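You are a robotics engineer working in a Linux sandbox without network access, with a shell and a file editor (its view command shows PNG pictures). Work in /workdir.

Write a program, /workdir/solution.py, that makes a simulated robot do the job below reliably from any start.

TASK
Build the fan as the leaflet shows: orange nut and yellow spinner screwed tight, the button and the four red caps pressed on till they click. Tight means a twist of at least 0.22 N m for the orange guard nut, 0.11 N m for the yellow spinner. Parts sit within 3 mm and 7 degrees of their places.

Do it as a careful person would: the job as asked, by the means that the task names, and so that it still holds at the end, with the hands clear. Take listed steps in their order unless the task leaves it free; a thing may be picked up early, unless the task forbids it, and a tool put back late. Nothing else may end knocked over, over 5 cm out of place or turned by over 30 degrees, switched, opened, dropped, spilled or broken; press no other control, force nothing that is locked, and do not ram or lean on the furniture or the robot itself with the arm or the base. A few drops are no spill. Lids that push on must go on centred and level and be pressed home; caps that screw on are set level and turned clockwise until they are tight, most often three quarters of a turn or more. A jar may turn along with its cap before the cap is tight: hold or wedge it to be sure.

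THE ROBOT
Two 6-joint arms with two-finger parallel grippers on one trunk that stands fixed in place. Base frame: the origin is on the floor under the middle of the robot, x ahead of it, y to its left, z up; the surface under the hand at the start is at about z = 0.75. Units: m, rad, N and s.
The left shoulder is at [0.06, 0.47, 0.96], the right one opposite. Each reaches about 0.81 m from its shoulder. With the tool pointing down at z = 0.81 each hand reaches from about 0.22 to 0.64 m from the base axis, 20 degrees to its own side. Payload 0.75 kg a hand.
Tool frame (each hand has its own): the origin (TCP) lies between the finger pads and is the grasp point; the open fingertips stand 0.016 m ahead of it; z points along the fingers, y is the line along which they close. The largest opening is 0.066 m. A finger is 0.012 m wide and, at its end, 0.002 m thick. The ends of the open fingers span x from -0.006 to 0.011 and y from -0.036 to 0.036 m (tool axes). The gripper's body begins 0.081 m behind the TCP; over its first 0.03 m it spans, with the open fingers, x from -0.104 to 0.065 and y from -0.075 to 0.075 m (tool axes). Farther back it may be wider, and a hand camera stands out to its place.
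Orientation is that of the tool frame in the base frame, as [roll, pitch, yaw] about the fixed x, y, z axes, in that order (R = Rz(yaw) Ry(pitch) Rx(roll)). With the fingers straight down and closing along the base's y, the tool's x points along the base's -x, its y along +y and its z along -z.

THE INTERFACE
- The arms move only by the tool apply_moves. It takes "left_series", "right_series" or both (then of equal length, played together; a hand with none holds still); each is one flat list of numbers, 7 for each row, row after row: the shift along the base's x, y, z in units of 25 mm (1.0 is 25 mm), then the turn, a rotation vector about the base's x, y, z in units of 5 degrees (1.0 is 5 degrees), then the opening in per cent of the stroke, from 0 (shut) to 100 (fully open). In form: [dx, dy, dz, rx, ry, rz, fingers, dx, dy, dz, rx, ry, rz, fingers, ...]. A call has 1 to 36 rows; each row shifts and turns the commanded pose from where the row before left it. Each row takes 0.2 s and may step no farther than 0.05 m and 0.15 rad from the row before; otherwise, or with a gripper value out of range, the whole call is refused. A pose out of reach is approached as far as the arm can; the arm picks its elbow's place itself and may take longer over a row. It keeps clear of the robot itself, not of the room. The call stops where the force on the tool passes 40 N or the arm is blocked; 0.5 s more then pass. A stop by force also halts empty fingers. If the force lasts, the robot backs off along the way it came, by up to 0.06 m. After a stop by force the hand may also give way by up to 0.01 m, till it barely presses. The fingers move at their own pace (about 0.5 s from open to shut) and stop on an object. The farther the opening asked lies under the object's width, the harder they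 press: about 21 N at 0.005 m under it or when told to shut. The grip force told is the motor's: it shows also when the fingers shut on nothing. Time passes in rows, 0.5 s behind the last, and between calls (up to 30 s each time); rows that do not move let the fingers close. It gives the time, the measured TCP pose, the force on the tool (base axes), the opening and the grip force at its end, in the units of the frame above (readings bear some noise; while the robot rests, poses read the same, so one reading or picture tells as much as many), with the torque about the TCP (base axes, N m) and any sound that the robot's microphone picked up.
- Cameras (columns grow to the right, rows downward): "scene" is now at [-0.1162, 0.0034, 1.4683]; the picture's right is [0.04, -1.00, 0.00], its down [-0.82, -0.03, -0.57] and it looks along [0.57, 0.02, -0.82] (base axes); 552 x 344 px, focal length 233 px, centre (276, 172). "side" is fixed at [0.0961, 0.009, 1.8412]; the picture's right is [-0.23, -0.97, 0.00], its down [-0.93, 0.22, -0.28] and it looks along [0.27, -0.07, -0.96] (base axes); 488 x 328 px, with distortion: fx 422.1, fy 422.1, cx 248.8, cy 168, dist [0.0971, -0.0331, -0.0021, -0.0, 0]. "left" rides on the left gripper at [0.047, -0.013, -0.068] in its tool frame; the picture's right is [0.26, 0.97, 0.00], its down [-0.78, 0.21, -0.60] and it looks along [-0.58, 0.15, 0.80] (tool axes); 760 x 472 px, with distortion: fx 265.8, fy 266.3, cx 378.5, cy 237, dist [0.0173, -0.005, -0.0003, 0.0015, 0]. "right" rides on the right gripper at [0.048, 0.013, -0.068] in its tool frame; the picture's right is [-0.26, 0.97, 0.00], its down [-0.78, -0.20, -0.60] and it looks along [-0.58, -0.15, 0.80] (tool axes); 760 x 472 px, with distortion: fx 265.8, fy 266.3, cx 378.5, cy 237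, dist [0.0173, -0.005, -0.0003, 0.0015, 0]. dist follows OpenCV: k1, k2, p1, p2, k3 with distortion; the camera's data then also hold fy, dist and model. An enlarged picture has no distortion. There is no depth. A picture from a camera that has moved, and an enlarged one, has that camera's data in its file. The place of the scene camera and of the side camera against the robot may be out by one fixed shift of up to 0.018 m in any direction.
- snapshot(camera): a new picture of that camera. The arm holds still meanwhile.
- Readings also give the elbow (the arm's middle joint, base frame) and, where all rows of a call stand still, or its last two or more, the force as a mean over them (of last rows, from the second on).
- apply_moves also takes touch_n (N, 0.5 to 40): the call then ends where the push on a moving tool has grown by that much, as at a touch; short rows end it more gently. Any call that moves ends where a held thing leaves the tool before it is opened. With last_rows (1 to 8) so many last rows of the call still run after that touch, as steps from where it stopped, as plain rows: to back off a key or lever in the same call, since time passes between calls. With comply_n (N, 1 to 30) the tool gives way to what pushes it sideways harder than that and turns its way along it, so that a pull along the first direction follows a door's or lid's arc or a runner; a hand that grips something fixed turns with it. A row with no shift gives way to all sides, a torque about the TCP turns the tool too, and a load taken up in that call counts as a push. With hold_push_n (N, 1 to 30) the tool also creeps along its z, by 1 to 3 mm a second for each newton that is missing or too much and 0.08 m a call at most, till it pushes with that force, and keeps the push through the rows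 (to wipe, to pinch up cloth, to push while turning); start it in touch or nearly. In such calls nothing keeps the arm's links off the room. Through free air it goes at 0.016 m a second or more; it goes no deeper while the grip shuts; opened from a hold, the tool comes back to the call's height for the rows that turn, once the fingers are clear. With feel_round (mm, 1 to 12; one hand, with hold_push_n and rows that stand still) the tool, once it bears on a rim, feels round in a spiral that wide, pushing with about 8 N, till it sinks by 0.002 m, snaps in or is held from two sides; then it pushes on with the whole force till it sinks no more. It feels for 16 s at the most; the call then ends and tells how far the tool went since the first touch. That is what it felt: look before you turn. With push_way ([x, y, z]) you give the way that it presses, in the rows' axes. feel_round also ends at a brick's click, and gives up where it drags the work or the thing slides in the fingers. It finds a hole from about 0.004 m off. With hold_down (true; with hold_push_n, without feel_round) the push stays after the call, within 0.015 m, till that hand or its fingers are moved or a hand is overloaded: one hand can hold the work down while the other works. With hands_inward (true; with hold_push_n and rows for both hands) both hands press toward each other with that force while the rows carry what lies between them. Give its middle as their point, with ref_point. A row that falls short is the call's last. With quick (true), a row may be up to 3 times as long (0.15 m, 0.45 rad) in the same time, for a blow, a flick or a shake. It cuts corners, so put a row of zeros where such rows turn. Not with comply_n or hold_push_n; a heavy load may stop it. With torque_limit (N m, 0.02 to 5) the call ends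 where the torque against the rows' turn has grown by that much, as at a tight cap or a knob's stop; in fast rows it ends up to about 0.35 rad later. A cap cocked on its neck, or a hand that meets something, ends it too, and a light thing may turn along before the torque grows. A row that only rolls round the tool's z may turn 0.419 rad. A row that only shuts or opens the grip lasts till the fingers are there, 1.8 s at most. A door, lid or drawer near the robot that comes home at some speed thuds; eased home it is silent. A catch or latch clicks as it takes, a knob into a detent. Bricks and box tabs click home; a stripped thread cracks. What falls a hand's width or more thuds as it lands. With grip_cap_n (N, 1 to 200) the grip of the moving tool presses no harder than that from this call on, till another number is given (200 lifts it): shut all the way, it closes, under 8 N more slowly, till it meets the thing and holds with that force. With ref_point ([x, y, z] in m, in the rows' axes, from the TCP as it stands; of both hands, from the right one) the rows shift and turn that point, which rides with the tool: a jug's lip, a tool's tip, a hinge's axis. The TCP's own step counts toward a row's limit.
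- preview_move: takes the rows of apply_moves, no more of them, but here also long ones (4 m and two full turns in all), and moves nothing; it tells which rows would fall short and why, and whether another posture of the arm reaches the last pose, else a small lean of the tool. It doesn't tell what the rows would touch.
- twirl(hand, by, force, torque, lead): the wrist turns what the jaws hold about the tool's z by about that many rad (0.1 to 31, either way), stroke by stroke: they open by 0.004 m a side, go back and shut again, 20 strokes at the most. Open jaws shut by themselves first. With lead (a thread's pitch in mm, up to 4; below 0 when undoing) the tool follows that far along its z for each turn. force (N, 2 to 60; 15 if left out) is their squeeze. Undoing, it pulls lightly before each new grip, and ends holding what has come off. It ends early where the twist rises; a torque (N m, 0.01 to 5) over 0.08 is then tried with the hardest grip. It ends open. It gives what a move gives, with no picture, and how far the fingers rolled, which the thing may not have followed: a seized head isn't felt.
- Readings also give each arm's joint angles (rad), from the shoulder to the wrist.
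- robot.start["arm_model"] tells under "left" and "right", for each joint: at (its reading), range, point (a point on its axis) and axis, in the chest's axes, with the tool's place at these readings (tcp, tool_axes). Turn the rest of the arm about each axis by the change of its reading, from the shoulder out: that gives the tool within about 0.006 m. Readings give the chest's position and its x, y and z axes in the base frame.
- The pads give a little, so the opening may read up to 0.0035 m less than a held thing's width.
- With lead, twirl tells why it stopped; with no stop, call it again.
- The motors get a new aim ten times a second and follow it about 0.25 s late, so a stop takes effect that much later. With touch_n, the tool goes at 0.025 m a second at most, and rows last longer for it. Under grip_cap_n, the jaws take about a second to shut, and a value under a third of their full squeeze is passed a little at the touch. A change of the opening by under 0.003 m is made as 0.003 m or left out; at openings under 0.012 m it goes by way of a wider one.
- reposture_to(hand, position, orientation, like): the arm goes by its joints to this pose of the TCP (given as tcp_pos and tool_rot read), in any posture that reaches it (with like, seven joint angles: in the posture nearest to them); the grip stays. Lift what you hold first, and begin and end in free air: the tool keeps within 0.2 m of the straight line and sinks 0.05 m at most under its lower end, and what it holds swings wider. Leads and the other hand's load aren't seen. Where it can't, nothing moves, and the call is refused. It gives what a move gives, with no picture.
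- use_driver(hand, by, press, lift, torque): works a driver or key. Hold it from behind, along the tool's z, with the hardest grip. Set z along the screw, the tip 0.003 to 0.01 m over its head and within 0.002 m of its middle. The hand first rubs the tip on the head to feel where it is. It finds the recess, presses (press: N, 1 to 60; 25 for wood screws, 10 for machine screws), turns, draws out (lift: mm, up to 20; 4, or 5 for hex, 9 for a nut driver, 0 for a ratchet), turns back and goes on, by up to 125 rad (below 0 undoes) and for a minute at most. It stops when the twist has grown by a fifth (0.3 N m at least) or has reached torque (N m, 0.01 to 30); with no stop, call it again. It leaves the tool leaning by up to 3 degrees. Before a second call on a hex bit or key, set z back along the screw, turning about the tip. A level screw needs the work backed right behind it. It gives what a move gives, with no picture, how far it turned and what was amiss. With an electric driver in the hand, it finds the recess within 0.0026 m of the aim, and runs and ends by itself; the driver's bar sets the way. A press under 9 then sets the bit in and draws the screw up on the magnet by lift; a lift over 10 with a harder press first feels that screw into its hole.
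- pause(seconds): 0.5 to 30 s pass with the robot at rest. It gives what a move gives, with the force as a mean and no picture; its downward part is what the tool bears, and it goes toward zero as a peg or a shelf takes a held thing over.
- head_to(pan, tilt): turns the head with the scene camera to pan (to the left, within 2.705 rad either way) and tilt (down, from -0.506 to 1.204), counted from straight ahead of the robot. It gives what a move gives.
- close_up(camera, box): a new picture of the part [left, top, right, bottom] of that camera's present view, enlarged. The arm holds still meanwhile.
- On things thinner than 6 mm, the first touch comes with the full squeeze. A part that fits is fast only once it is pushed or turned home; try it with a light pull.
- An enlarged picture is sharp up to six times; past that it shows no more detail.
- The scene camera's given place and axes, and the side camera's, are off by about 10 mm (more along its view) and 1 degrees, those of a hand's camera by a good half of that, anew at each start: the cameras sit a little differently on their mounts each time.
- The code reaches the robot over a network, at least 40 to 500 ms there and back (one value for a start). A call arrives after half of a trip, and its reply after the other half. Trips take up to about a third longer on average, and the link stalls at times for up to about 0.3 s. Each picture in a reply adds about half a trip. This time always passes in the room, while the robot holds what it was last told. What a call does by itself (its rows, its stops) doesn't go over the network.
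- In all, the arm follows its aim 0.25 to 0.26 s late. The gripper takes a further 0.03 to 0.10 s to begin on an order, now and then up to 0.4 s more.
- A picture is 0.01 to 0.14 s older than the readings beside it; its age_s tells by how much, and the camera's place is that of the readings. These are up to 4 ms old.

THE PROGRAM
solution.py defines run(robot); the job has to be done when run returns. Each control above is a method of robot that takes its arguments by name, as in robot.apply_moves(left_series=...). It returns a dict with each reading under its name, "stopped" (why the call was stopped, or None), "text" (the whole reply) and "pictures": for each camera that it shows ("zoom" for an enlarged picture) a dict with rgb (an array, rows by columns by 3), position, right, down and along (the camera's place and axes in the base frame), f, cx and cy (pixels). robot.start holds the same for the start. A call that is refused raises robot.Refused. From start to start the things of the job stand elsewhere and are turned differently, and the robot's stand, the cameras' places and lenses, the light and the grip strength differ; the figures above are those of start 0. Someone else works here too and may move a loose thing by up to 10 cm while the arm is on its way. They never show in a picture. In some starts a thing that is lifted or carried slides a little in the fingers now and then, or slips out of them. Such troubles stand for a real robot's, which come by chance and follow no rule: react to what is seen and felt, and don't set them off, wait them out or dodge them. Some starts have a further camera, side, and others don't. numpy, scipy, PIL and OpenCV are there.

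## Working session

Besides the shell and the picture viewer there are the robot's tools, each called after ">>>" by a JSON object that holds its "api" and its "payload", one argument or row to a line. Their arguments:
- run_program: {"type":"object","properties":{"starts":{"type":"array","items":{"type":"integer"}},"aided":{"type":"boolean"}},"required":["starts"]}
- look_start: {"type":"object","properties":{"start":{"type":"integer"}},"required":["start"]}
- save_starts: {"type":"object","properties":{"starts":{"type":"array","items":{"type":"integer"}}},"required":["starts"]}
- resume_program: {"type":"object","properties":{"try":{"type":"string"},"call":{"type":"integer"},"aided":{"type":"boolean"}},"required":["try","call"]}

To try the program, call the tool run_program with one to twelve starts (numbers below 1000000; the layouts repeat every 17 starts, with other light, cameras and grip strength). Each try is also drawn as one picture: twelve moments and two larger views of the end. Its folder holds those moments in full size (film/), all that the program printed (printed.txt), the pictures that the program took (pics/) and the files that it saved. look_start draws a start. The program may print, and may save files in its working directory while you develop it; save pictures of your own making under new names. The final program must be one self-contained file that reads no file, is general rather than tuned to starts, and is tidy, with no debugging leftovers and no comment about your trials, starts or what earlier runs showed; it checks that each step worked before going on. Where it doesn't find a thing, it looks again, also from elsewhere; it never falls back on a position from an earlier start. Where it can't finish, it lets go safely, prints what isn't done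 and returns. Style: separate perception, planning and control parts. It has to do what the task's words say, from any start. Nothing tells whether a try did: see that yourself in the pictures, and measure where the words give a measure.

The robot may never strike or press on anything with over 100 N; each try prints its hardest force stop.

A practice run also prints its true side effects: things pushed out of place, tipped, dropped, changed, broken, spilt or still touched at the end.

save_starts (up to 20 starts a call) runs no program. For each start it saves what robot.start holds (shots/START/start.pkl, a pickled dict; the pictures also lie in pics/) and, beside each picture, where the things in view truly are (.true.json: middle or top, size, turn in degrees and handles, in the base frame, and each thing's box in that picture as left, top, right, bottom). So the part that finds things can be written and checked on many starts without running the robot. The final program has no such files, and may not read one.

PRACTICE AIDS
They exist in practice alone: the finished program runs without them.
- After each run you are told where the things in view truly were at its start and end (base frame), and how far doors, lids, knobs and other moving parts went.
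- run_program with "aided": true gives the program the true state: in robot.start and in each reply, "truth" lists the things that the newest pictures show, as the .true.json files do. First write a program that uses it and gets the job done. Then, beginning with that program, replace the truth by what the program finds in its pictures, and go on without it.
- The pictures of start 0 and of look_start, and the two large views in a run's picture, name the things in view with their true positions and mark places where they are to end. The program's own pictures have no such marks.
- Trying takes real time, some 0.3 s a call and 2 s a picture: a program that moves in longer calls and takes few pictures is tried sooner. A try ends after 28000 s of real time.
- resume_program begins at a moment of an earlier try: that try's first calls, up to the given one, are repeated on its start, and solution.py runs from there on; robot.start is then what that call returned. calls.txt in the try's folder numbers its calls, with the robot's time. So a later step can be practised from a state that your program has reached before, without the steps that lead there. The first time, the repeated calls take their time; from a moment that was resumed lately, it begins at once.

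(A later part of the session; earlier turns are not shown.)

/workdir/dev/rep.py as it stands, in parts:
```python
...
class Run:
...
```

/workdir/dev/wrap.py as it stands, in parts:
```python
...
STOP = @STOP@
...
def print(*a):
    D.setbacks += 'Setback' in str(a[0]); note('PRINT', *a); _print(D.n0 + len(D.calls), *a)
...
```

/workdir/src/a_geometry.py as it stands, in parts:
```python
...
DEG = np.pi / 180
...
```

>>> {"api": "run_program", "payload": {
  "starts": [0,1,2,3,4,5,6,7,8,9,10,11],
  "aided": true
}}

```text
start 0: the program ran to its end; ended at 1340 s after 841 calls; force stops 0; side effects: fan cap is still touched; picture: runs/059_start0/film.png
truly, at the start (base frame, m): fan foot with motor middle [0.523, -0.029, 0.835], turned -69.0 degrees; rear guard middle [0.5, 0.31, 0.785], turned -90.0 degrees; blue propeller middle [0.37, 0.165, 0.771], turned -90.0 degrees; front guard middle [0.471, -0.379, 0.785], turned -17.0 degrees; black push button middle [0.455, -0.199, 0.766], turned 150.0 degrees; orange guard nut middle [0.57, -0.19, 0.764], turned 85.0 degrees; yellow spinner middle [0.291, -0.168, 0.768], turned 87.0 degrees; red guard cap middle [0.275, -0.148, 0.758], turned 86.0 degrees; red guard cap middle [0.311, -0.371, 0.766], turned 111.0 degrees; red guard cap middle [0.39, -0.234, 0.766], turned 35.0 degrees; red guard cap middle [0.314, -0.29, 0.766], turned 68.0 degrees; fan parts board middle [0.445, 0.01, 0.754], turned -90.0 degrees; desk fan leaflet middle [0.766, 0.008, 0.883], turned -95.0 degrees
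truly, at the end (base frame, m): fan foot with motor middle [0.333, -0.071, 0.834], turned -75.0 degrees; rear guard middle [0.36, -0.064, 0.879], turned -75.0 degrees; blue propeller middle [0.361, -0.065, 0.888], turned -32.0 degrees; front guard middle [0.36, -0.064, 0.922], turned 15.0 degrees; black push button middle [0.266, -0.091, 0.786], turned -75.0 degrees; orange guard nut middle [0.361, -0.064, 0.862], turned 112.0 degrees; yellow spinner middle [0.36, -0.065, 0.913], turned -45.0 degrees; red guard cap middle [0.309, -0.145, 0.981], turned 138.0 degrees; red guard cap middle [0.312, -0.37, 0.766], turned 111.0 degrees; red guard cap middle [0.391, -0.233, 0.766], turned 35.0 degrees; red guard cap middle [0.315, -0.289, 0.766], turned 68.0 degrees; fan parts board middle [0.446, 0.011, 0.754], turned -90.0 degrees
truly, parts that move: clothes peg jaw turns from 0 (shut) to 18 (open) degrees: -0 at the start, -0 to -0 on the way, -0 at the end; clothes peg jaw turns from 0 (shut) to 18 (open) degrees: -0 at the start, -0 to -0 on the way, -0 at the end; clothes peg jaw turns from 0 (shut) to 18 (open) degrees: -0 at the start, -0 to -0 on the way, -0 at the end; tumble dryer water tank slides from 0 (shut) to 200 (open) mm: 0 at the start, 0 to 0 on the way, 0 at the end; clothes peg jaw turns from 0 (shut) to 18 (open) degrees: -0 at the start, -0 to -0 on the way, -0 at the end
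70 Setback: the cap is not where it was.
230 Setback: the right arm stopped: stopped in row 2 (right hand): the held thing left the tool; the commanded pose is now the measured one.
811 Setback: the right arm stopped: out of reach.
813 Setback: the right arm stopped: out of reach.
815 Setback: the right arm stopped: out of reach.
817 Setback: the right arm stopped: out of reach.
819 Setback: the right arm stopped: out of reach.
821 Setback: the right arm stopped: out of reach.
823 Setback: the right arm stopped: out of reach.
825 Setback: the right arm stopped: out of reach.
827 Setback: the right arm stopped: out of reach.
829 Setback: the right arm stopped: out of reach.
831 Setback: the right arm stopped: out of reach.
833 Setback: the right arm stopped: out of reach.
835 Setback: the right arm stopped: out of reach.
837 Setback: the right arm stopped: out of reach.
839 Setback: the right arm stopped: out of reach.
841 Stopped: the right arm stopped: out of reach.
841 Not done: cap, cap, cap, cap.
calls 841 cpu 317 wall 2045

start 1: the program ran to its end; ended at 1438 s after 798 calls; force stops 0; side effects: none; picture: runs/059_start1/film.png
truly, at the start (base frame, m): fan foot with motor middle [0.57, 0.133, 0.835], turned 93.0 degrees; rear guard middle [0.55, 0.46, 0.785], turned -90.0 degrees; blue propeller middle [0.42, 0.315, 0.771], turned -90.0 degrees; front guard middle [0.55, -0.14, 0.785], turned -90.0 degrees; black push button middle [0.343, 0.2, 0.766], turned 129.0 degrees; orange guard nut middle [0.585, 0.018, 0.764], turned 38.0 degrees; yellow spinner middle [0.343, -0.16, 0.768], turned -38.0 degrees; red guard cap middle [0.319, -0.048, 0.758], turned 94.0 degrees; red guard cap middle [0.474, -0.284, 0.759], turned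 68.0 degrees; red guard cap middle [0.378, -0.098, 0.766], turned -32.0 degrees; red guard cap middle [0.418, -0.171, 0.766], turned -108.0 degrees; fan parts board middle [0.495, 0.16, 0.754], turned -90.0 degrees
truly, at the end (base frame, m): fan foot with motor middle [0.431, 0.071, 0.835], turned 66.0 degrees; rear guard middle [0.405, 0.084, 0.88], turned -113.0 degrees; blue propeller middle [0.404, 0.084, 0.888], turned -126.0 degrees; front guard middle [0.405, 0.084, 0.922], turned -23.0 degrees; black push button middle [0.496, 0.043, 0.788], turned 15.0 degrees; orange guard nut middle [0.404, 0.084, 0.862], turned -52.0 degrees; yellow spinner middle [0.404, 0.084, 0.913], turned 14.0 degrees; red guard cap middle [0.496, 0.121, 0.908], turned -99.0 degrees; red guard cap middle [0.441, -0.008, 0.908], turned -24.0 degrees; red guard cap middle [0.368, 0.176, 0.908], turned -88.0 degrees; red guard cap middle [0.313, 0.047, 0.908], turned 170.0 degrees; clothes peg jaw middle [0.55, -0.529, 0.86], turned to -0.0 degrees (shut 0.0, open 18.0); clothes peg middle [0.561, -0.529, 0.86], turned -89.0 degrees; clothes peg middle [0.549, -0.618, 0.86], turned -85.0 degrees; clothes peg jaw middle [0.589, -0.529, 0.86], turned to -0.0 degrees (shut 0.0, open 18.0); clothes peg middle [0.599, -0.529, 0.86], turned -92.0 degrees
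truly, parts that move: clothes peg jaw turns from 0 (shut) to 18 (open) degrees: -0 at the start, -0 to -0 on the way, -0 at the end; tumble dryer water tank slides from 0 (shut) to 200 (open) mm: 0 at the start, 0 to 0 on the way, 0 at the end; clothes peg jaw turns from 0 (shut) to 18 (open) degrees: -0 at the start, -0 to -0 on the way, -0 at the end; clothes peg jaw turns from 0 (shut) to 18 (open) degrees: -0 at the start, -0 to -0 on the way, -0 at the end; clothes peg jaw turns from 0 (shut) to 18 (open) degrees: -0 at the start, -0 to -0 on the way, -0 at the end; clothes peg jaw turns from 0 (shut) to 18 (open) degrees: -0 at the start, -0 to -0 on the way, -0 at the end; clothes peg jaw turns from 0 (shut) to 18 (open) degrees: -0 at the start, -0 to -0 on the way, -0 at the end
798 The fan is built.
calls 798 cpu 234 wall 1757

start 2: the program ran to its end; ended at 1211 s after 897 calls; force stops 0; side effects: none; picture: runs/059_start2/film.png
truly, at the start (base frame, m): fan foot with motor middle [0.506, 0.161, 0.835], turned -90.0 degrees; rear guard middle [0.55, 0.46, 0.785], turned -90.0 degrees; blue propeller middle [0.42, 0.315, 0.771], turned -90.0 degrees; front guard middle [0.573, -0.183, 0.785], turned 72.0 degrees; black push button middle [0.328, -0.122, 0.762], turned -11.0 degrees; orange guard nut middle [0.554, -0.015, 0.764], turned 88.0 degrees; yellow spinner middle [0.451, -0.019, 0.768], turned 38.0 degrees; red guard cap middle [0.368, 0.051, 0.766], turned 97.0 degrees; red guard cap middle [0.354, -0.255, 0.759], turned -13.0 degrees; red guard cap middle [0.422, -0.144, 0.766], turned 178.0 degrees; red guard cap middle [0.428, -0.237, 0.766], turned -65.0 degrees; fan parts board middle [0.495, 0.16,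 0.754], turned -90.0 degrees
truly, at the end (base frame, m): fan foot with motor middle [0.385, -0.025, 0.834], turned -92.0 degrees; rear guard middle [0.413, -0.027, 0.879], turned -93.0 degrees; blue propeller middle [0.413, -0.027, 0.888], turned 140.0 degrees; front guard middle [0.412, -0.028, 0.922], turned 87.0 degrees; black push button middle [0.315, -0.023, 0.786], turned 89.0 degrees; orange guard nut middle [0.414, -0.027, 0.862], turned 106.0 degrees; yellow spinner middle [0.413, -0.027, 0.913], turned -41.0 degrees; red guard cap middle [0.486, 0.039, 0.909], turned -47.0 degrees; red guard cap middle [0.479, -0.101, 0.909], turned -94.0 degrees; red guard cap middle [0.346, 0.046, 0.906], turned -169.0 degrees; red guard cap middle [0.339, -0.094, 0.906], turned -32.0 degrees; clothes peg jaw middle [0.55, -0.529, 0.86], turned to -0.0 degrees (shut 0.0, open 18.0); clothes peg middle [0.561, -0.529, 0.86], turned -89.0 degrees; clothes peg middle [0.549, -0.618, 0.86], turned -85.0 degrees; clothes peg jaw middle [0.588, -0.529, 0.86], turned to -0.0 degrees (shut 0.0, open 18.0); clothes peg middle [0.599, -0.529, 0.86], turned -92.0 degrees
truly, parts that move: clothes peg jaw turns from 0 (shut) to 18 (open) degrees: -0 at the start, -0 to -0 on the way, -0 at the end; clothes peg jaw turns from 0 (shut) to 18 (open) degrees: -0 at the start, -0 to -0 on the way, -0 at the end; clothes peg jaw turns from 0 (shut) to 18 (open) degrees: -0 at the start, -0 to -0 on the way, -0 at the end; clothes peg jaw turns from 0 (shut) to 18 (open) degrees: -0 at the start, -0 to -0 on the way, -0 at the end; clothes peg jaw turns from 0 (shut) to 18 (open) degrees: -0 at the start, -0 to -0 on the way, -0 at the end; tumble dryer water tank slides from 0 (shut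) to 200 (open) mm: 0 at the start, 0 to 0 on the way, 0 at the end
897 The fan is built.
calls 897 cpu 189 wall 1601

start 3: the program ran to its end; ended at 1193 s after 876 calls; force stops 0; side effects: none; picture: runs/059_start3/film.png
truly, at the start (base frame, m): fan foot with motor middle [0.504, 0.065, 0.835], turned -90.0 degrees; rear guard middle [0.548, 0.363, 0.785], turned -90.0 degrees; blue propeller middle [0.418, 0.218, 0.771], turned -90.0 degrees; front guard middle [0.572, -0.278, 0.785], turned 94.0 degrees; black push button middle [0.355, 0.096, 0.766], turned -53.0 degrees; orange guard nut middle [0.626, -0.086, 0.764], turned -125.0 degrees; yellow spinner middle [0.375, -0.058, 0.768], turned -64.0 degrees; red guard cap middle [0.329, -0.35, 0.759], turned -158.0 degrees; red guard cap middle [0.355, -0.191, 0.766], turned -153.0 degrees; red guard cap middle [0.441, -0.319, 0.766], turned 178.0 degrees; red guard cap middle [0.398, -0.313, 0.766], turned 8.0 degrees; fan parts board middle [0.494, 0.063, 0.754], turned -90.0 degrees
truly, at the end (base frame, m): fan foot with motor middle [0.389, -0.052, 0.835], turned -106.0 degrees; rear guard middle [0.417, -0.06, 0.879], turned 164.0 degrees; blue propeller middle [0.416, -0.061, 0.888], turned -49.0 degrees; front guard middle [0.417, -0.06, 0.922], turned 164.0 degrees; black push button middle [0.322, -0.034, 0.786], turned -128.0 degrees; orange guard nut middle [0.417, -0.061, 0.862], turned 178.0 degrees; yellow spinner middle [0.416, -0.061, 0.913], turned -62.0 degrees; red guard cap middle [0.503, -0.013, 0.908], turned 38.0 degrees; red guard cap middle [0.369, 0.026, 0.906], turned -114.0 degrees; red guard cap middle [0.33, -0.108, 0.906], turned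 -157.0 degrees; red guard cap middle [0.464, -0.147, 0.908], turned -69.0 degrees; clothes peg jaw middle [0.55, -0.629, 0.86], turned to -0.0 degrees (shut 0.0, open 18.0); clothes peg middle [0.561, -0.629, 0.86], turned -89.0 degrees; clothes peg jaw middle [0.588, -0.629, 0.86], turned to -0.0 degrees (shut 0.0, open 18.0); clothes peg middle [0.599, -0.629, 0.86], turned -92.0 degrees; clothes peg jaw middle [0.582, -0.715, 0.86], turned to -0.0 degrees (shut 0.0, open 18.0)
truly, parts that move: clothes peg jaw turns from 0 (shut) to 18 (open) degrees: -0 at the start, -0 to -0 on the way, -0 at the end; clothes peg jaw turns from 0 (shut) to 18 (open) degrees: -0 at the start, -0 to -0 on the way, -0 at the end; clothes peg jaw turns from 0 (shut) to 18 (open) degrees: -0 at the start, -0 to -0 on the way, -0 at the end; tumble dryer water tank slides from 0 (shut) to 200 (open) mm: 0 at the start, 0 to 0 on the way, 0 at the end; clothes peg jaw turns from 0 (shut) to 18 (open) degrees: -0 at the start, -0 to -0 on the way, -0 at the end; clothes peg jaw turns from 0 (shut) to 18 (open) degrees: -0 at the start, -0 to -0 on the way, -0 at the end; clothes peg jaw turns from 0 (shut) to 18 (open) degrees: -0 at the start, -0 to -0 on the way, -0 at the end; clothes peg jaw turns from 0 (shut) to 18 (open) degrees: -0 at the start, -0 to -0 on the way, -0 at the end
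876 The fan is built.
calls 876 cpu 135 wall 1341

start 4: the program ran to its end; ended at 1209 s after 866 calls; force stops 0; side effects: none; picture: runs/059_start4/film.png
truly, at the start (base frame, m): fan foot with motor middle [0.537, 0.087, 0.835], turned 96.0 degrees; rear guard middle [0.496, 0.5, 0.785], turned -175.0 degrees; blue propeller middle [0.37, 0.265, 0.771], turned -90.0 degrees; front guard middle [0.51, -0.21, 0.785], turned 144.0 degrees; black push button middle [0.282, -0.082, 0.763], turned 0.0 degrees; orange guard nut middle [0.543, -0.03, 0.764], turned -18.0 degrees; yellow spinner middle [0.306, 0.034, 0.768], turned 176.0 degrees; red guard cap middle [0.359, 0.158, 0.766], turned -150.0 degrees; red guard cap middle [0.306, -0.304, 0.758], turned -12.0 degrees; red guard cap middle [0.324, -0.145, 0.766], turned -147.0 degrees; red guard cap middle [0.35, -0.323, 0.759], turned -161.0 degrees; fan parts board middle [0.445, 0.11, 0.754], turned -90.0 degrees; clothes peg jaw middle [0.5, -0.579, 0.86], turned to -0.0 degrees (shut 0.0, open 18.0)
truly, at the end (base frame, m): fan foot with motor middle [0.392, 0.054, 0.835], turned 60.0 degrees; rear guard middle [0.368, 0.07, 0.88], turned 150.0 degrees; blue propeller middle [0.367, 0.07, 0.888], turned -122.0 degrees; front guard middle [0.368, 0.07, 0.922], turned -120.0 degrees; black push button middle [0.453, 0.019, 0.788], turned -86.0 degrees; orange guard nut middle [0.367, 0.07, 0.862], turned 74.0 degrees; yellow spinner middle [0.367, 0.07, 0.913], turned 126.0 degrees; red guard cap middle [0.463, 0.096, 0.908], turned -95.0 degrees; red guard cap middle [0.394, -0.026, 0.908], turned 166.0 degrees; red guard cap middle [0.342, 0.165, 0.908], turned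 179.0 degrees; red guard cap middle [0.272, 0.044, 0.908], turned 20.0 degrees; clothes peg jaw middle [0.5, -0.579, 0.86], turned to -0.0 degrees (shut 0.0, open 18.0); clothes peg middle [0.511, -0.579, 0.86], turned -89.0 degrees; clothes peg jaw middle [0.538, -0.579, 0.86], turned to -0.0 degrees (shut 0.0, open 18.0); clothes peg middle [0.499, -0.668, 0.86], turned -85.0 degrees; clothes peg middle [0.549, -0.579, 0.86], turned -92.0 degrees
truly, parts that move: clothes peg jaw turns from 0 (shut) to 18 (open) degrees: -0 at the start, -0 to -0 on the way, -0 at the end; clothes peg jaw turns from 0 (shut) to 18 (open) degrees: -0 at the start, -0 to -0 on the way, -0 at the end; clothes peg jaw turns from 0 (shut) to 18 (open) degrees: -0 at the start, -0 to -0 on the way, -0 at the end; clothes peg jaw turns from 0 (shut) to 18 (open) degrees: -0 at the start, -0 to -0 on the way, -0 at the end; clothes peg jaw turns from 0 (shut) to 18 (open) degrees: -0 at the start, -0 to -0 on the way, -0 at the end; clothes peg jaw turns from 0 (shut) to 18 (open) degrees: -0 at the start, -0 to -0 on the way, -0 at the end; clothes peg jaw turns from 0 (shut) to 18 (open) degrees: -0 at the start, -0 to -0 on the way, -0 at the end; tumble dryer water tank slides from 0 (shut) to 200 (open) mm: 0 at the start, 0 to 0 on the way, 0 at the end
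866 The fan is built.
calls 866 cpu 218 wall 1729

start 5: the program ran to its end; ended at 1298 s after 947 calls; force stops 0; side effects: none; picture: runs/059_start5/film.png
truly, at the start (base frame, m): fan foot with motor middle [0.53, 0.045, 0.835], turned -88.0 degrees; rear guard middle [0.6, 0.36, 0.785], turned -90.0 degrees; blue propeller middle [0.47, 0.215, 0.771], turned -90.0 degrees; front guard middle [0.6, -0.24, 0.785], turned -90.0 degrees; black push button middle [0.412, -0.086, 0.766], turned 163.0 degrees; orange guard nut middle [0.67, -0.108, 0.764], turned 105.0 degrees; yellow spinner middle [0.572, -0.115, 0.768], turned -73.0 degrees; red guard cap middle [0.396, -0.299, 0.766], turned 127.0 degrees; red guard cap middle [0.439, -0.306, 0.766], turned 59.0 degrees; red guard cap middle [0.486, -0.261, 0.766], turned -147.0 degrees; red guard cap middle [0.474, -0.204, 0.766], turned 80.0 degrees; fan parts board middle [0.545, 0.06, 0.754], turned -90.0 degrees
truly, at the end (base frame, m): fan foot with motor middle [0.43, -0.097, 0.834], turned -67.0 degrees; rear guard middle [0.458, -0.088, 0.879], turned -67.0 degrees; blue propeller middle [0.457, -0.088, 0.888], turned 142.0 degrees; front guard middle [0.457, -0.089, 0.922], turned -67.0 degrees; black push button middle [0.367, -0.126, 0.786], turned 140.0 degrees; orange guard nut middle [0.458, -0.087, 0.862], turned 53.0 degrees; yellow spinner middle [0.457, -0.088, 0.913], turned 15.0 degrees; red guard cap middle [0.549, -0.125, 0.908], turned -87.0 degrees; red guard cap middle [0.42, -0.179, 0.906], turned 112.0 degrees; red guard cap middle [0.495, 0.004, 0.908], turned 131.0 degrees; red guard cap middle [0.366, -0.051, 0.906], turned -54.0 degrees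; clothes peg middle [0.611, -0.629, 0.86], turned -89.0 degrees; clothes peg jaw middle [0.638, -0.629, 0.86], turned to -0.0 degrees (shut 0.0, open 18.0); clothes peg middle [0.649, -0.629, 0.86], turned -92.0 degrees; clothes peg jaw middle [0.632, -0.715, 0.86], turned to -0.0 degrees (shut 0.0, open 18.0)
truly, parts that move: clothes peg jaw turns from 0 (shut) to 18 (open) degrees: -0 at the start, -0 to -0 on the way, -0 at the end; clothes peg jaw turns from 0 (shut) to 18 (open) degrees: -0 at the start, -0 to -0 on the way, -0 at the end; clothes peg jaw turns from 0 (shut) to 18 (open) degrees: -0 at the start, -0 to -0 on the way, -0 at the end; clothes peg jaw turns from 0 (shut) to 18 (open) degrees: -0 at the start, -0 to -0 on the way, -0 at the end; tumble dryer water tank slides from 0 (shut) to 200 (open) mm: 0 at the start, 0 to 0 on the way, 0 at the end; clothes peg jaw turns from 0 (shut) to 18 (open) degrees: -0 at the start, -0 to -0 on the way, -0 at the end
328 Setback: the nut cannot be brought to its seat as it lies in the hand.
947 The fan is built.
calls 947 cpu 163 wall 1564

start 6: the program ran to its end; ended at 1295 s after 754 calls; force stops 0; side effects: none; picture: runs/059_start6/film.png
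truly, at the start (base frame, m): fan foot with motor middle [0.456, -0.039, 0.835], turned -90.0 degrees; rear guard middle [0.544, 0.177, 0.785], turned 1.0 degrees; blue propeller middle [0.37, 0.115, 0.771], turned -90.0 degrees; front guard middle [0.473, -0.449, 0.785], turned -76.0 degrees; black push button middle [0.296, -0.074, 0.766], turned 90.0 degrees; orange guard nut middle [0.515, -0.185, 0.764], turned -90.0 degrees; yellow spinner middle [0.3, -0.12, 0.768], turned 161.0 degrees; red guard cap middle [0.302, -0.23, 0.766], turned -113.0 degrees; red guard cap middle [0.424, -0.306, 0.766], turned -49.0 degrees; red guard cap middle [0.306, -0.434, 0.766], turned 41.0 degrees; red guard cap middle [0.315, -0.476, 0.759], turned -70.0 degrees; fan parts board middle [0.445, -0.04, 0.754], turned -90.0 degrees; desk fan leaflet middle [0.766, -0.059, 0.883], turned -89.0 degrees
truly, at the end (base frame, m): fan foot with motor middle [0.331, -0.08, 0.834], turned -87.0 degrees; rear guard middle [0.36, -0.08, 0.879], turned -87.0 degrees; blue propeller middle [0.359, -0.08, 0.888], turned -45.0 degrees; front guard middle [0.359, -0.08, 0.922], turned 3.0 degrees; black push button middle [0.262, -0.085, 0.786], turned 146.0 degrees; orange guard nut middle [0.36, -0.081, 0.862], turned -81.0 degrees; yellow spinner middle [0.359, -0.081, 0.913], turned 110.0 degrees; red guard cap middle [0.287, -0.013, 0.906], turned 103.0 degrees; red guard cap middle [0.293, -0.153, 0.906], turned -30.0 degrees; red guard cap middle [0.433, -0.147, 0.909], turned -5.0 degrees; red guard cap middle [0.427, -0.007, 0.909], turned 178.0 degrees; clothes peg jaw middle [0.5, -0.729, 0.86], turned to -0.0 degrees (shut 0.0, open 18.0); clothes peg middle [0.511,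 -0.729, 0.86], turned -89.0 degrees; tumble dryer water tank middle [0.509, -0.761, 0.768], slid to 0.0 (shut 0.0, open 0.2); clothes peg jaw middle [0.532, -0.815, 0.86], turned to -0.0 degrees (shut 0.0, open 18.0); clothes peg jaw middle [0.622, -0.728, 0.86], turned to -0.0 degrees (shut 0.0, open 18.0)
truly, parts that move: clothes peg jaw turns from 0 (shut) to 18 (open) degrees: -0 at the start, -0 to -0 on the way, -0 at the end; clothes peg jaw turns from 0 (shut) to 18 (open) degrees: -0 at the start, -0 to -0 on the way, -0 at the end; clothes peg jaw turns from 0 (shut) to 18 (open) degrees: -0 at the start, -0 to -0 on the way, -0 at the end; tumble dryer water tank slides from 0 (shut) to 200 (open) mm: 0 at the start, 0 to 0 on the way, 0 at the end; clothes peg jaw turns from 0 (shut) to 18 (open) degrees: -0 at the start, -0 to -0 on the way, -0 at the end; clothes peg jaw turns from 0 (shut) to 18 (open) degrees: -0 at the start, -0 to -0 on the way, -0 at the end; clothes peg jaw turns from 0 (shut) to 18 (open) degrees: -0 at the start, -0 to -0 on the way, -0 at the end; clothes peg jaw turns from 0 (shut) to 18 (open) degrees: -0 at the start, -0 to -0 on the way, -0 at the end
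754 The fan is built.
calls 754 cpu 139 wall 1414

start 7: the program ran to its end; ended at 1271 s after 855 calls; force stops 0; side effects: none; picture: runs/059_start7/film.png
truly, at the start (base frame, m): fan foot with motor middle [0.486, 0.095, 0.835], turned 82.0 degrees; rear guard middle [0.55, 0.41, 0.785], turned -90.0 degrees; blue propeller middle [0.42, 0.265, 0.771], turned -90.0 degrees; front guard middle [0.621, -0.241, 0.784], turned -127.0 degrees; black push button middle [0.466, -0.029, 0.766], turned -123.0 degrees; orange guard nut middle [0.586, -0.041, 0.764], turned -114.0 degrees; yellow spinner middle [0.378, -0.093, 0.768], turned 105.0 degrees; red guard cap middle [0.346, -0.211, 0.766], turned -108.0 degrees; red guard cap middle [0.376, -0.31, 0.758], turned -5.0 degrees; red guard cap middle [0.47, -0.122, 0.766], turned -161.0 degrees; red guard cap middle [0.437, -0.265, 0.766], turned 79.0 degrees; fan parts board middle [0.495, 0.11, 0.754], turned -90.0 degrees
truly, at the end (base frame, m): fan foot with motor middle [0.428, -0.086, 0.835], turned 58.0 degrees; rear guard middle [0.403, -0.069, 0.88], turned 148.0 degrees; blue propeller middle [0.403, -0.069, 0.888], turned 125.0 degrees; front guard middle [0.403, -0.07, 0.922], turned -122.0 degrees; black push button middle [0.489, -0.122, 0.788], turned -145.0 degrees; orange guard nut middle [0.403, -0.069, 0.862], turned -33.0 degrees; yellow spinner middle [0.403, -0.069, 0.913], turned 159.0 degrees; red guard cap middle [0.426, -0.166, 0.908], turned -105.0 degrees; red guard cap middle [0.307, -0.092, 0.908], turned -25.0 degrees; red guard cap middle [0.381, 0.027, 0.908], turned 167.0 degrees; red guard cap middle [0.5, -0.047, 0.908], turned -55.0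 degrees; clothes peg jaw middle [0.55, -0.579, 0.86], turned to -0.0 degrees (shut 0.0, open 18.0); clothes peg middle [0.561, -0.579, 0.86], turned -89.0 degrees; clothes peg jaw middle [0.588, -0.579, 0.86], turned to -0.0 degrees (shut 0.0, open 18.0); clothes peg middle [0.599, -0.579, 0.86], turned -92.0 degrees; clothes peg jaw middle [0.582, -0.665, 0.86], turned to -0.0 degrees (shut 0.0, open 18.0)
truly, parts that move: clothes peg jaw turns from 0 (shut) to 18 (open) degrees: -0 at the start, -0 to -0 on the way, -0 at the end; clothes peg jaw turns from 0 (shut) to 18 (open) degrees: -0 at the start, -0 to -0 on the way, -0 at the end; clothes peg jaw turns from 0 (shut) to 18 (open) degrees: -0 at the start, -0 to -0 on the way, -0 at the end; clothes peg jaw turns from 0 (shut) to 18 (open) degrees: -0 at the start, -0 to -0 on the way, -0 at the end; clothes peg jaw turns from 0 (shut) to 18 (open) degrees: -0 at the start, -0 to -0 on the way, -0 at the end; clothes peg jaw turns from 0 (shut) to 18 (open) degrees: -0 at the start, -0 to -0 on the way, -0 at the end; clothes peg jaw turns from 0 (shut) to 18 (open) degrees: -0 at the start, -0 to -0 on the way, -0 at the end; tumble dryer water tank slides from 0 (shut) to 200 (open) mm: 0 at the start, 0 to 0 on the way, 0 at the end
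855 The fan is built.
calls 855 cpu 360 wall 1950

start 8: the program ran to its end; ended at 1370 s after 890 calls; force stops 1, the hardest at 40 N; side effects: none; picture: runs/059_start8/film.png
truly, at the start (base frame, m): fan foot with motor middle [0.556, 0.011, 0.835], turned -90.0 degrees; rear guard middle [0.599, 0.362, 0.785], turned 86.0 degrees; blue propeller middle [0.47, 0.165, 0.771], turned -90.0 degrees; front guard middle [0.636, -0.346, 0.785], turned 18.0 degrees; black push button middle [0.497, -0.133, 0.766], turned 62.0 degrees; orange guard nut middle [0.615, -0.135, 0.764], turned -90.0 degrees; yellow spinner middle [0.431, -0.159, 0.768], turned 33.0 degrees; red guard cap middle [0.563, -0.173, 0.766], turned 160.0 degrees; red guard cap middle [0.409, -0.264, 0.766], turned -123.0 degrees; red guard cap middle [0.401, -0.23, 0.766], turned -170.0 degrees; red guard cap middle [0.464, -0.384, 0.766], turned 78.0 degrees; fan parts board middle [0.545, 0.01, 0.754], turned -90.0 degrees
truly, at the end (base frame, m): fan foot with motor middle [0.44, -0.072, 0.835], turned -124.0 degrees; rear guard middle [0.463, -0.089, 0.88], turned -35.0 degrees; blue propeller middle [0.464, -0.09, 0.888], turned -17.0 degrees; front guard middle [0.463, -0.089, 0.922], turned 55.0 degrees; black push button middle [0.381, -0.033, 0.788], turned -11.0 degrees; orange guard nut middle [0.463, -0.09, 0.862], turned 175.0 degrees; yellow spinner middle [0.463, -0.09, 0.913], turned -2.0 degrees; red guard cap middle [0.561, -0.072, 0.908], turned 52.0 degrees; red guard cap middle [0.481, -0.187, 0.908], turned 8.0 degrees; red guard cap middle [0.446, 0.008, 0.908], turned -149.0 degrees; red guard cap middle [0.366, -0.107, 0.908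], turned 83.0 degrees; clothes peg middle [0.611, -0.679, 0.86], turned -89.0 degrees; clothes peg jaw middle [0.638, -0.679, 0.86], turned to -0.0 degrees (shut 0.0, open 18.0)
truly, parts that move: clothes peg jaw turns from 0 (shut) to 18 (open) degrees: -0 at the start, -0 to -0 on the way, -0 at the end; clothes peg jaw turns from 0 (shut) to 18 (open) degrees: -0 at the start, -0 to -0 on the way, -0 at the end; clothes peg jaw turns from 0 (shut) to 18 (open) degrees: -0 at the start, -0 to -0 on the way, -0 at the end; tumble dryer water tank slides from 0 (shut) to 200 (open) mm: 0 at the start, 0 to 0 on the way, 0 at the end; clothes peg jaw turns from 0 (shut) to 18 (open) degrees: -0 at the start, -0 to -0 on the way, -0 at the end
242 Setback: the left arm stopped: stopped in row 2 (left hand): the force on the tool passed its limit at 40 N (the readings are from after the stop); the commanded pose is now the measured one.
809 Setback: no way is found to fit the cap.
890 The fan is built.
calls 890 cpu 129 wall 1404

start 9: the program ran to its end; ended at 985 s after 726 calls; force stops 0; side effects: none; picture: runs/059_start9/film.png
truly, at the start (base frame, m): fan foot with motor middle [0.456, -0.039, 0.835], turned -90.0 degrees; rear guard middle [0.5, 0.26, 0.785], turned -90.0 degrees; blue propeller middle [0.37, 0.115, 0.771], turned -90.0 degrees; front guard middle [0.564, -0.386, 0.785], turned 29.0 degrees; black push button middle [0.292, -0.006, 0.766], turned -169.0 degrees; orange guard nut middle [0.586, -0.182, 0.764], turned 124.0 degrees; yellow spinner middle [0.294, -0.114, 0.768], turned -50.0 degrees; red guard cap middle [0.295, -0.411, 0.766], turned 100.0 degrees; red guard cap middle [0.38, -0.399,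 0.766], turned 116.0 degrees; red guard cap middle [0.395, -0.482, 0.759], turned -45.0 degrees; red guard cap middle [0.339, -0.426, 0.766], turned -139.0 degrees; fan parts board middle [0.445, -0.04, 0.754], turned -90.0 degrees; desk fan leaflet middle [0.764, 0.004, 0.883], turned -92.0 degrees
truly, at the end (base frame, m): fan foot with motor middle [0.327, -0.084, 0.834], turned -87.0 degrees; rear guard middle [0.356, -0.083, 0.879], turned 3.0 degrees; blue propeller middle [0.355, -0.084, 0.888], turned -45.0 degrees; front guard middle [0.354, -0.083, 0.922], turned 93.0 degrees; black push button middle [0.258, -0.09, 0.786], turned -93.0 degrees; orange guard nut middle [0.356, -0.084, 0.862], turned 148.0 degrees; yellow spinner middle [0.355, -0.084, 0.913], turned -57.0 degrees; red guard cap middle [0.281, -0.017, 0.906], turned -152.0 degrees; red guard cap middle [0.289, -0.157, 0.906], turned 150.0 degrees; red guard cap middle [0.429, -0.15, 0.909], turned -79.0 degrees; red guard cap middle [0.421, -0.01, 0.909], turned 128.0 degrees; tumble dryer water tank middle [0.509, -0.761, 0.768], slid to 0.0 (shut 0.0, open 0.2)
truly, parts that move: clothes peg jaw turns from 0 (shut) to 18 (open) degrees: -0 at the start, -0 to -0 on the way, -0 at the end; clothes peg jaw turns from 0 (shut) to 18 (open) degrees: -0 at the start, -0 to -0 on the way, -0 at the end; clothes peg jaw turns from 0 (shut) to 18 (open) degrees: -0 at the start, -0 to -0 on the way, -0 at the end; clothes peg jaw turns from 0 (shut) to 18 (open) degrees: -0 at the start, -0 to -0 on the way, -0 at the end; tumble dryer water tank slides from 0 (shut) to 200 (open) mm: 0 at the start, 0 to 0 on the way, 0 at the end; clothes peg jaw turns from 0 (shut) to 18 (open) degrees: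 -0 at the start, -0 to -0 on the way, -0 at the end; clothes peg jaw turns from 0 (shut) to 18 (open) degrees: -0 at the start, -0 to -0 on the way, -0 at the end
726 The fan is built.
calls 726 cpu 133 wall 1277

start 10: the program ran to its end; ended at 1261 s after 821 calls; force stops 0; side effects: none; picture: runs/059_start10/film.png
truly, at the start (base frame, m): fan foot with motor middle [0.506, 0.111, 0.835], turned -90.0 degrees; rear guard middle [0.55, 0.41, 0.785], turned -90.0 degrees; blue propeller middle [0.373, 0.34, 0.771], turned 178.0 degrees; front guard middle [0.609, -0.223, 0.785], turned -73.0 degrees; black push button middle [0.343, 0.067, 0.766], turned -127.0 degrees; orange guard nut middle [0.595, -0.046, 0.764], turned -45.0 degrees; yellow spinner middle [0.342, -0.088, 0.768], turned -134.0 degrees; red guard cap middle [0.443, -0.089, 0.766], turned -66.0 degrees; red guard cap middle [0.366, -0.184, 0.766], turned 38.0 degrees; red guard cap middle [0.418, -0.182, 0.766], turned -7.0 degrees; red guard cap middle [0.41, -0.282, 0.766], turned 75.0 degrees; fan parts board middle [0.495, 0.11, 0.754], turned -90.0 degrees
truly, at the end (base frame, m): fan foot with motor middle [0.392, -0.028, 0.835], turned -110.0 degrees; rear guard middle [0.419, -0.039, 0.879], turned 161.0 degrees; blue propeller middle [0.419, -0.039, 0.888], turned -110.0 degrees; front guard middle [0.418, -0.039, 0.922], turned -19.0 degrees; black push button middle [0.326, -0.006, 0.786], turned 158.0 degrees; orange guard nut middle [0.419, -0.039, 0.862], turned -145.0 degrees; yellow spinner middle [0.418, -0.038, 0.913], turned 153.0 degrees; red guard cap middle [0.329, -0.082, 0.906], turned -68.0 degrees; red guard cap middle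 [0.507, 0.004, 0.908], turned -38.0 degrees; red guard cap middle [0.375, 0.05, 0.906], turned 4.0 degrees; red guard cap middle [0.461, -0.128, 0.908], turned 157.0 degrees; clothes peg jaw middle [0.55, -0.579, 0.86], turned to -0.0 degrees (shut 0.0, open 18.0); clothes peg middle [0.561, -0.579, 0.86], turned -89.0 degrees; clothes peg jaw middle [0.588, -0.579, 0.86], turned to -0.0 degrees (shut 0.0, open 18.0); clothes peg middle [0.599, -0.579, 0.86], turned -92.0 degrees; clothes peg jaw middle [0.582, -0.665, 0.86], turned to -0.0 degrees (shut 0.0, open 18.0)
truly, parts that move: clothes peg jaw turns from 0 (shut) to 18 (open) degrees: -0 at the start, -0 to -0 on the way, -0 at the end; clothes peg jaw turns from 0 (shut) to 18 (open) degrees: -0 at the start, -0 to -0 on the way, -0 at the end; clothes peg jaw turns from 0 (shut) to 18 (open) degrees: -0 at the start, -0 to -0 on the way, -0 at the end; tumble dryer water tank slides from 0 (shut) to 200 (open) mm: 0 at the start, 0 to 0 on the way, 0 at the end; clothes peg jaw turns from 0 (shut) to 18 (open) degrees: -0 at the start, -0 to -0 on the way, -0 at the end; clothes peg jaw turns from 0 (shut) to 18 (open) degrees: -0 at the start, -0 to -0 on the way, -0 at the end; clothes peg jaw turns from 0 (shut) to 18 (open) degrees: -0 at the start, -0 to -0 on the way, -0 at the end
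727 Setback: no way is found to fit the cap.
732 Setback: no way is found to fit the cap.
821 The fan is built.
calls 821 cpu 222 wall 1668

start 11: the program ran to its end; ended at 1258 s after 842 calls; force stops 1, the hardest at 40 N; side effects: none; picture: runs/059_start11/film.png
truly, at the start (base frame, m): fan foot with motor middle [0.527, 0.018, 0.835], turned 179.0 degrees; rear guard middle [0.5, 0.31, 0.785], turned -90.0 degrees; blue propeller middle [0.37, 0.165, 0.771], turned -90.0 degrees; front guard middle [0.554, -0.361, 0.784], turned 114.0 degrees; black push button middle [0.281, -0.171, 0.763], turned 16.0 degrees; orange guard nut middle [0.517, -0.181, 0.764], turned -88.0 degrees; yellow spinner middle [0.292, -0.013, 0.768], turned -148.0 degrees; red guard cap middle [0.377, -0.054, 0.766], turned 64.0 degrees; red guard cap middle [0.305, -0.223, 0.766], turned -11.0 degrees; red guard cap middle [0.395, -0.236, 0.766], turned -117.0 degrees; red guard cap middle [0.301, -0.316, 0.766], turned -54.0 degrees; fan parts board middle [0.445, 0.01, 0.754], turned -90.0 degrees
truly, at the end (base frame, m): fan foot with motor middle [0.356, -0.058, 0.835], turned 175.0 degrees; rear guard middle [0.353, -0.088, 0.88], turned 174.0 degrees; blue propeller middle [0.352, -0.088, 0.888], turned -34.0 degrees; front guard middle [0.352, -0.088, 0.922], turned 175.0 degrees; black push button middle [0.361, 0.012, 0.788], turned 175.0 degrees; orange guard nut middle [0.352, -0.088, 0.862], turned -70.0 degrees; yellow spinner middle [0.352, -0.088, 0.913], turned -158.0 degrees; red guard cap middle [0.29, -0.012, 0.908], turned -167.0 degrees; red guard cap middle [0.429, -0.025, 0.908], turned -89.0 degrees; red guard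 cap middle [0.416, -0.165, 0.908], turned -103.0 degrees; red guard cap middle [0.276, -0.151, 0.908], turned -30.0 degrees; clothes peg jaw middle [0.5, -0.679, 0.86], turned to -0.0 degrees (shut 0.0, open 18.0); clothes peg middle [0.511, -0.679, 0.86], turned -89.0 degrees; clothes peg jaw middle [0.538, -0.679, 0.86], turned to -0.0 degrees (shut 0.0, open 18.0); clothes peg middle [0.549, -0.679, 0.86], turned -92.0 degrees; clothes peg jaw middle [0.583, -0.68, 0.86], turned to -0.0 degrees (shut 0.0, open 18.0)
truly, parts that move: clothes peg jaw turns from 0 (shut) to 18 (open) degrees: -0 at the start, -0 to -0 on the way, -0 at the end; clothes peg jaw turns from 0 (shut) to 18 (open) degrees: -0 at the start, -0 to -0 on the way, -0 at the end; clothes peg jaw turns from 0 (shut) to 18 (open) degrees: -0 at the start, -0 to -0 on the way, -0 at the end; clothes peg jaw turns from 0 (shut) to 18 (open) degrees: -0 at the start, -0 to -0 on the way, -0 at the end; clothes peg jaw turns from 0 (shut) to 18 (open) degrees: -0 at the start, -0 to -0 on the way, -0 at the end; clothes peg jaw turns from 0 (shut) to 18 (open) degrees: -0 at the start, -0 to -0 on the way, -0 at the end
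150 Setback: the left arm stopped: stopped in row 2 (left hand): the force on the tool passed its limit at 40 N (the readings are from after the stop); the commanded pose is now the measured one.
842 The fan is built.
calls 842 cpu 150 wall 1459
```

```bash
cd /workdir; cat > dev/tight.py <<'E'
exec(open('/workdir/dev/rep.py').read())
for name in sys.argv[1:]:
    r=Run(name); C=r.L['calls']; out=name[-7:]; seq=[]; total=0; idles=[]
    def tw(rep,s):
        R=Rotation.from_euler('xyz',rep[s+'_tool_rot']).as_matrix(); return -R[:,2]@rep[s+'_torque']
    for i,(n,k,rep) in enumerate(C):
        s=next((s for s in ('left','right') if s+'_series' in k),None)
        if not s: continue
        rows=np.array(k[s+'_series']).reshape(-1,7); roll=-rows[:,5].sum()*5*DEG
        pure=np.abs(rows[:,:3]).max()==0 and abs(roll)>.02
        if pure and rows[0,6]==0:
            total+=roll
            if 'torque_limit' in k:
                if rep['stopped']: out+=' STOP@%d'%(i+1)
            else: seq.append(tw(rep,s))
        elif pure and abs(roll-.15)<.01: idles.append(tw(rep,s))
        elif not pure and np.abs(rows[:,:3]).max()>0 and seq and seq[-1]-np.median(idles)>.2:
            out+='\n   %d total %.1f idle %.2f last %s'%(i+1,total,np.median(idles),' '.join('%.0f'%(100*(x-np.median(idles))) for x in seq[-14:])); seq=[]; total=0; idles=[]
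    print(out)
E
python dev/tight.py 059_start{0,1,2,3,4,5,6,7,8,9,10,11}
```

```text
_start0
   437 total 38.3 idle 0.12 last 27 28 19 9 19 18 21 19 27 30 24 34 33 42
   631 total 38.9 idle 0.11 last 4 6 5 9 9 12 14 15 13 16 15 16 24 24
_start1
   399 total 38.2 idle 0.10 last 13 15 21 17 20 21 24 28 22 27 32 35 34 40
   584 total 39.1 idle 0.10 last 8 6 10 13 16 14 21 22 21 19 20 3 4 37
_start2
   454 total 38.5 idle 0.11 last 19 21 20 24 29 27 34 13 7 10 23 22 7 49
   662 total 37.7 idle 0.10 last 2 1 12 17 17 17 15 14 22 19 19 22 23 25
_start3
   432 total 38.7 idle 0.07 last 16 18 24 22 23 26 33 33 36 24 27 26 27 40
   650 total 38.2 idle 0.10 last -1 -1 2 3 9 19 15 19 18 18 19 19 17 32
_start4
   469 total 43.0 idle 0.09 last 15 23 18 24 17 25 32 31 22 27 5 25 35 44
   657 total 38.0 idle 0.08 last 8 11 13 11 17 17 20 21 19 20 22 20 23 25
_start5
   540 total 44.1 idle 0.12 last 3 7 5 -1 6 18 16 18 21 23 26 27 31 39
   729 total 38.0 idle 0.13 last 2 4 2 2 6 18 17 13 20 19 23 21 19 27
_start6
   351 total 39.5 idle 0.11 last 18 8 11 17 19 17 16 23 21 20 25 34 30 40
   540 total 38.7 idle 0.11 last 10 14 10 9 13 20 18 20 19 24 21 16 21 29
_start7
   476 total 38.2 idle 0.11 last 7 8 3 3 2 6 20 20 26 24 35 33 38 39
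   652 total 37.6 idle 0.09 last 4 1 3 10 13 15 7 22 19 22 18 21 22 27
_start8
   515 total 38.0 idle 0.12 last 11 15 11 15 16 14 17 26 24 29 30 30 29 40
   692 total 37.7 idle 0.11 last 14 13 18 16 9 19 14 20 24 24 21 19 18 34
_start9
   303 total 38.2 idle 0.12 last 10 -0 3 11 22 17 14 26 25 29 7 25 35 38
   496 total 38.0 idle 0.10 last 2 -1 1 3 4 2 -1 -8 8 17 17 19 19 25
start10
   399 total 38.2 idle 0.10 last 13 15 21 17 20 21 24 28 22 27 32 35 34 40
   584 total 39.1 idle 0.10 last 8 6 10 13 16 14 21 22 21 19 20 3 4 37
start11
   434 total 38.5 idle 0.09 last 9 14 14 10 12 13 16 11 17 20 23 30 26 38
   631 total 38.2 idle 0.11 last 0 3 10 11 10 15 12 11 14 14 18 21 15 26
```

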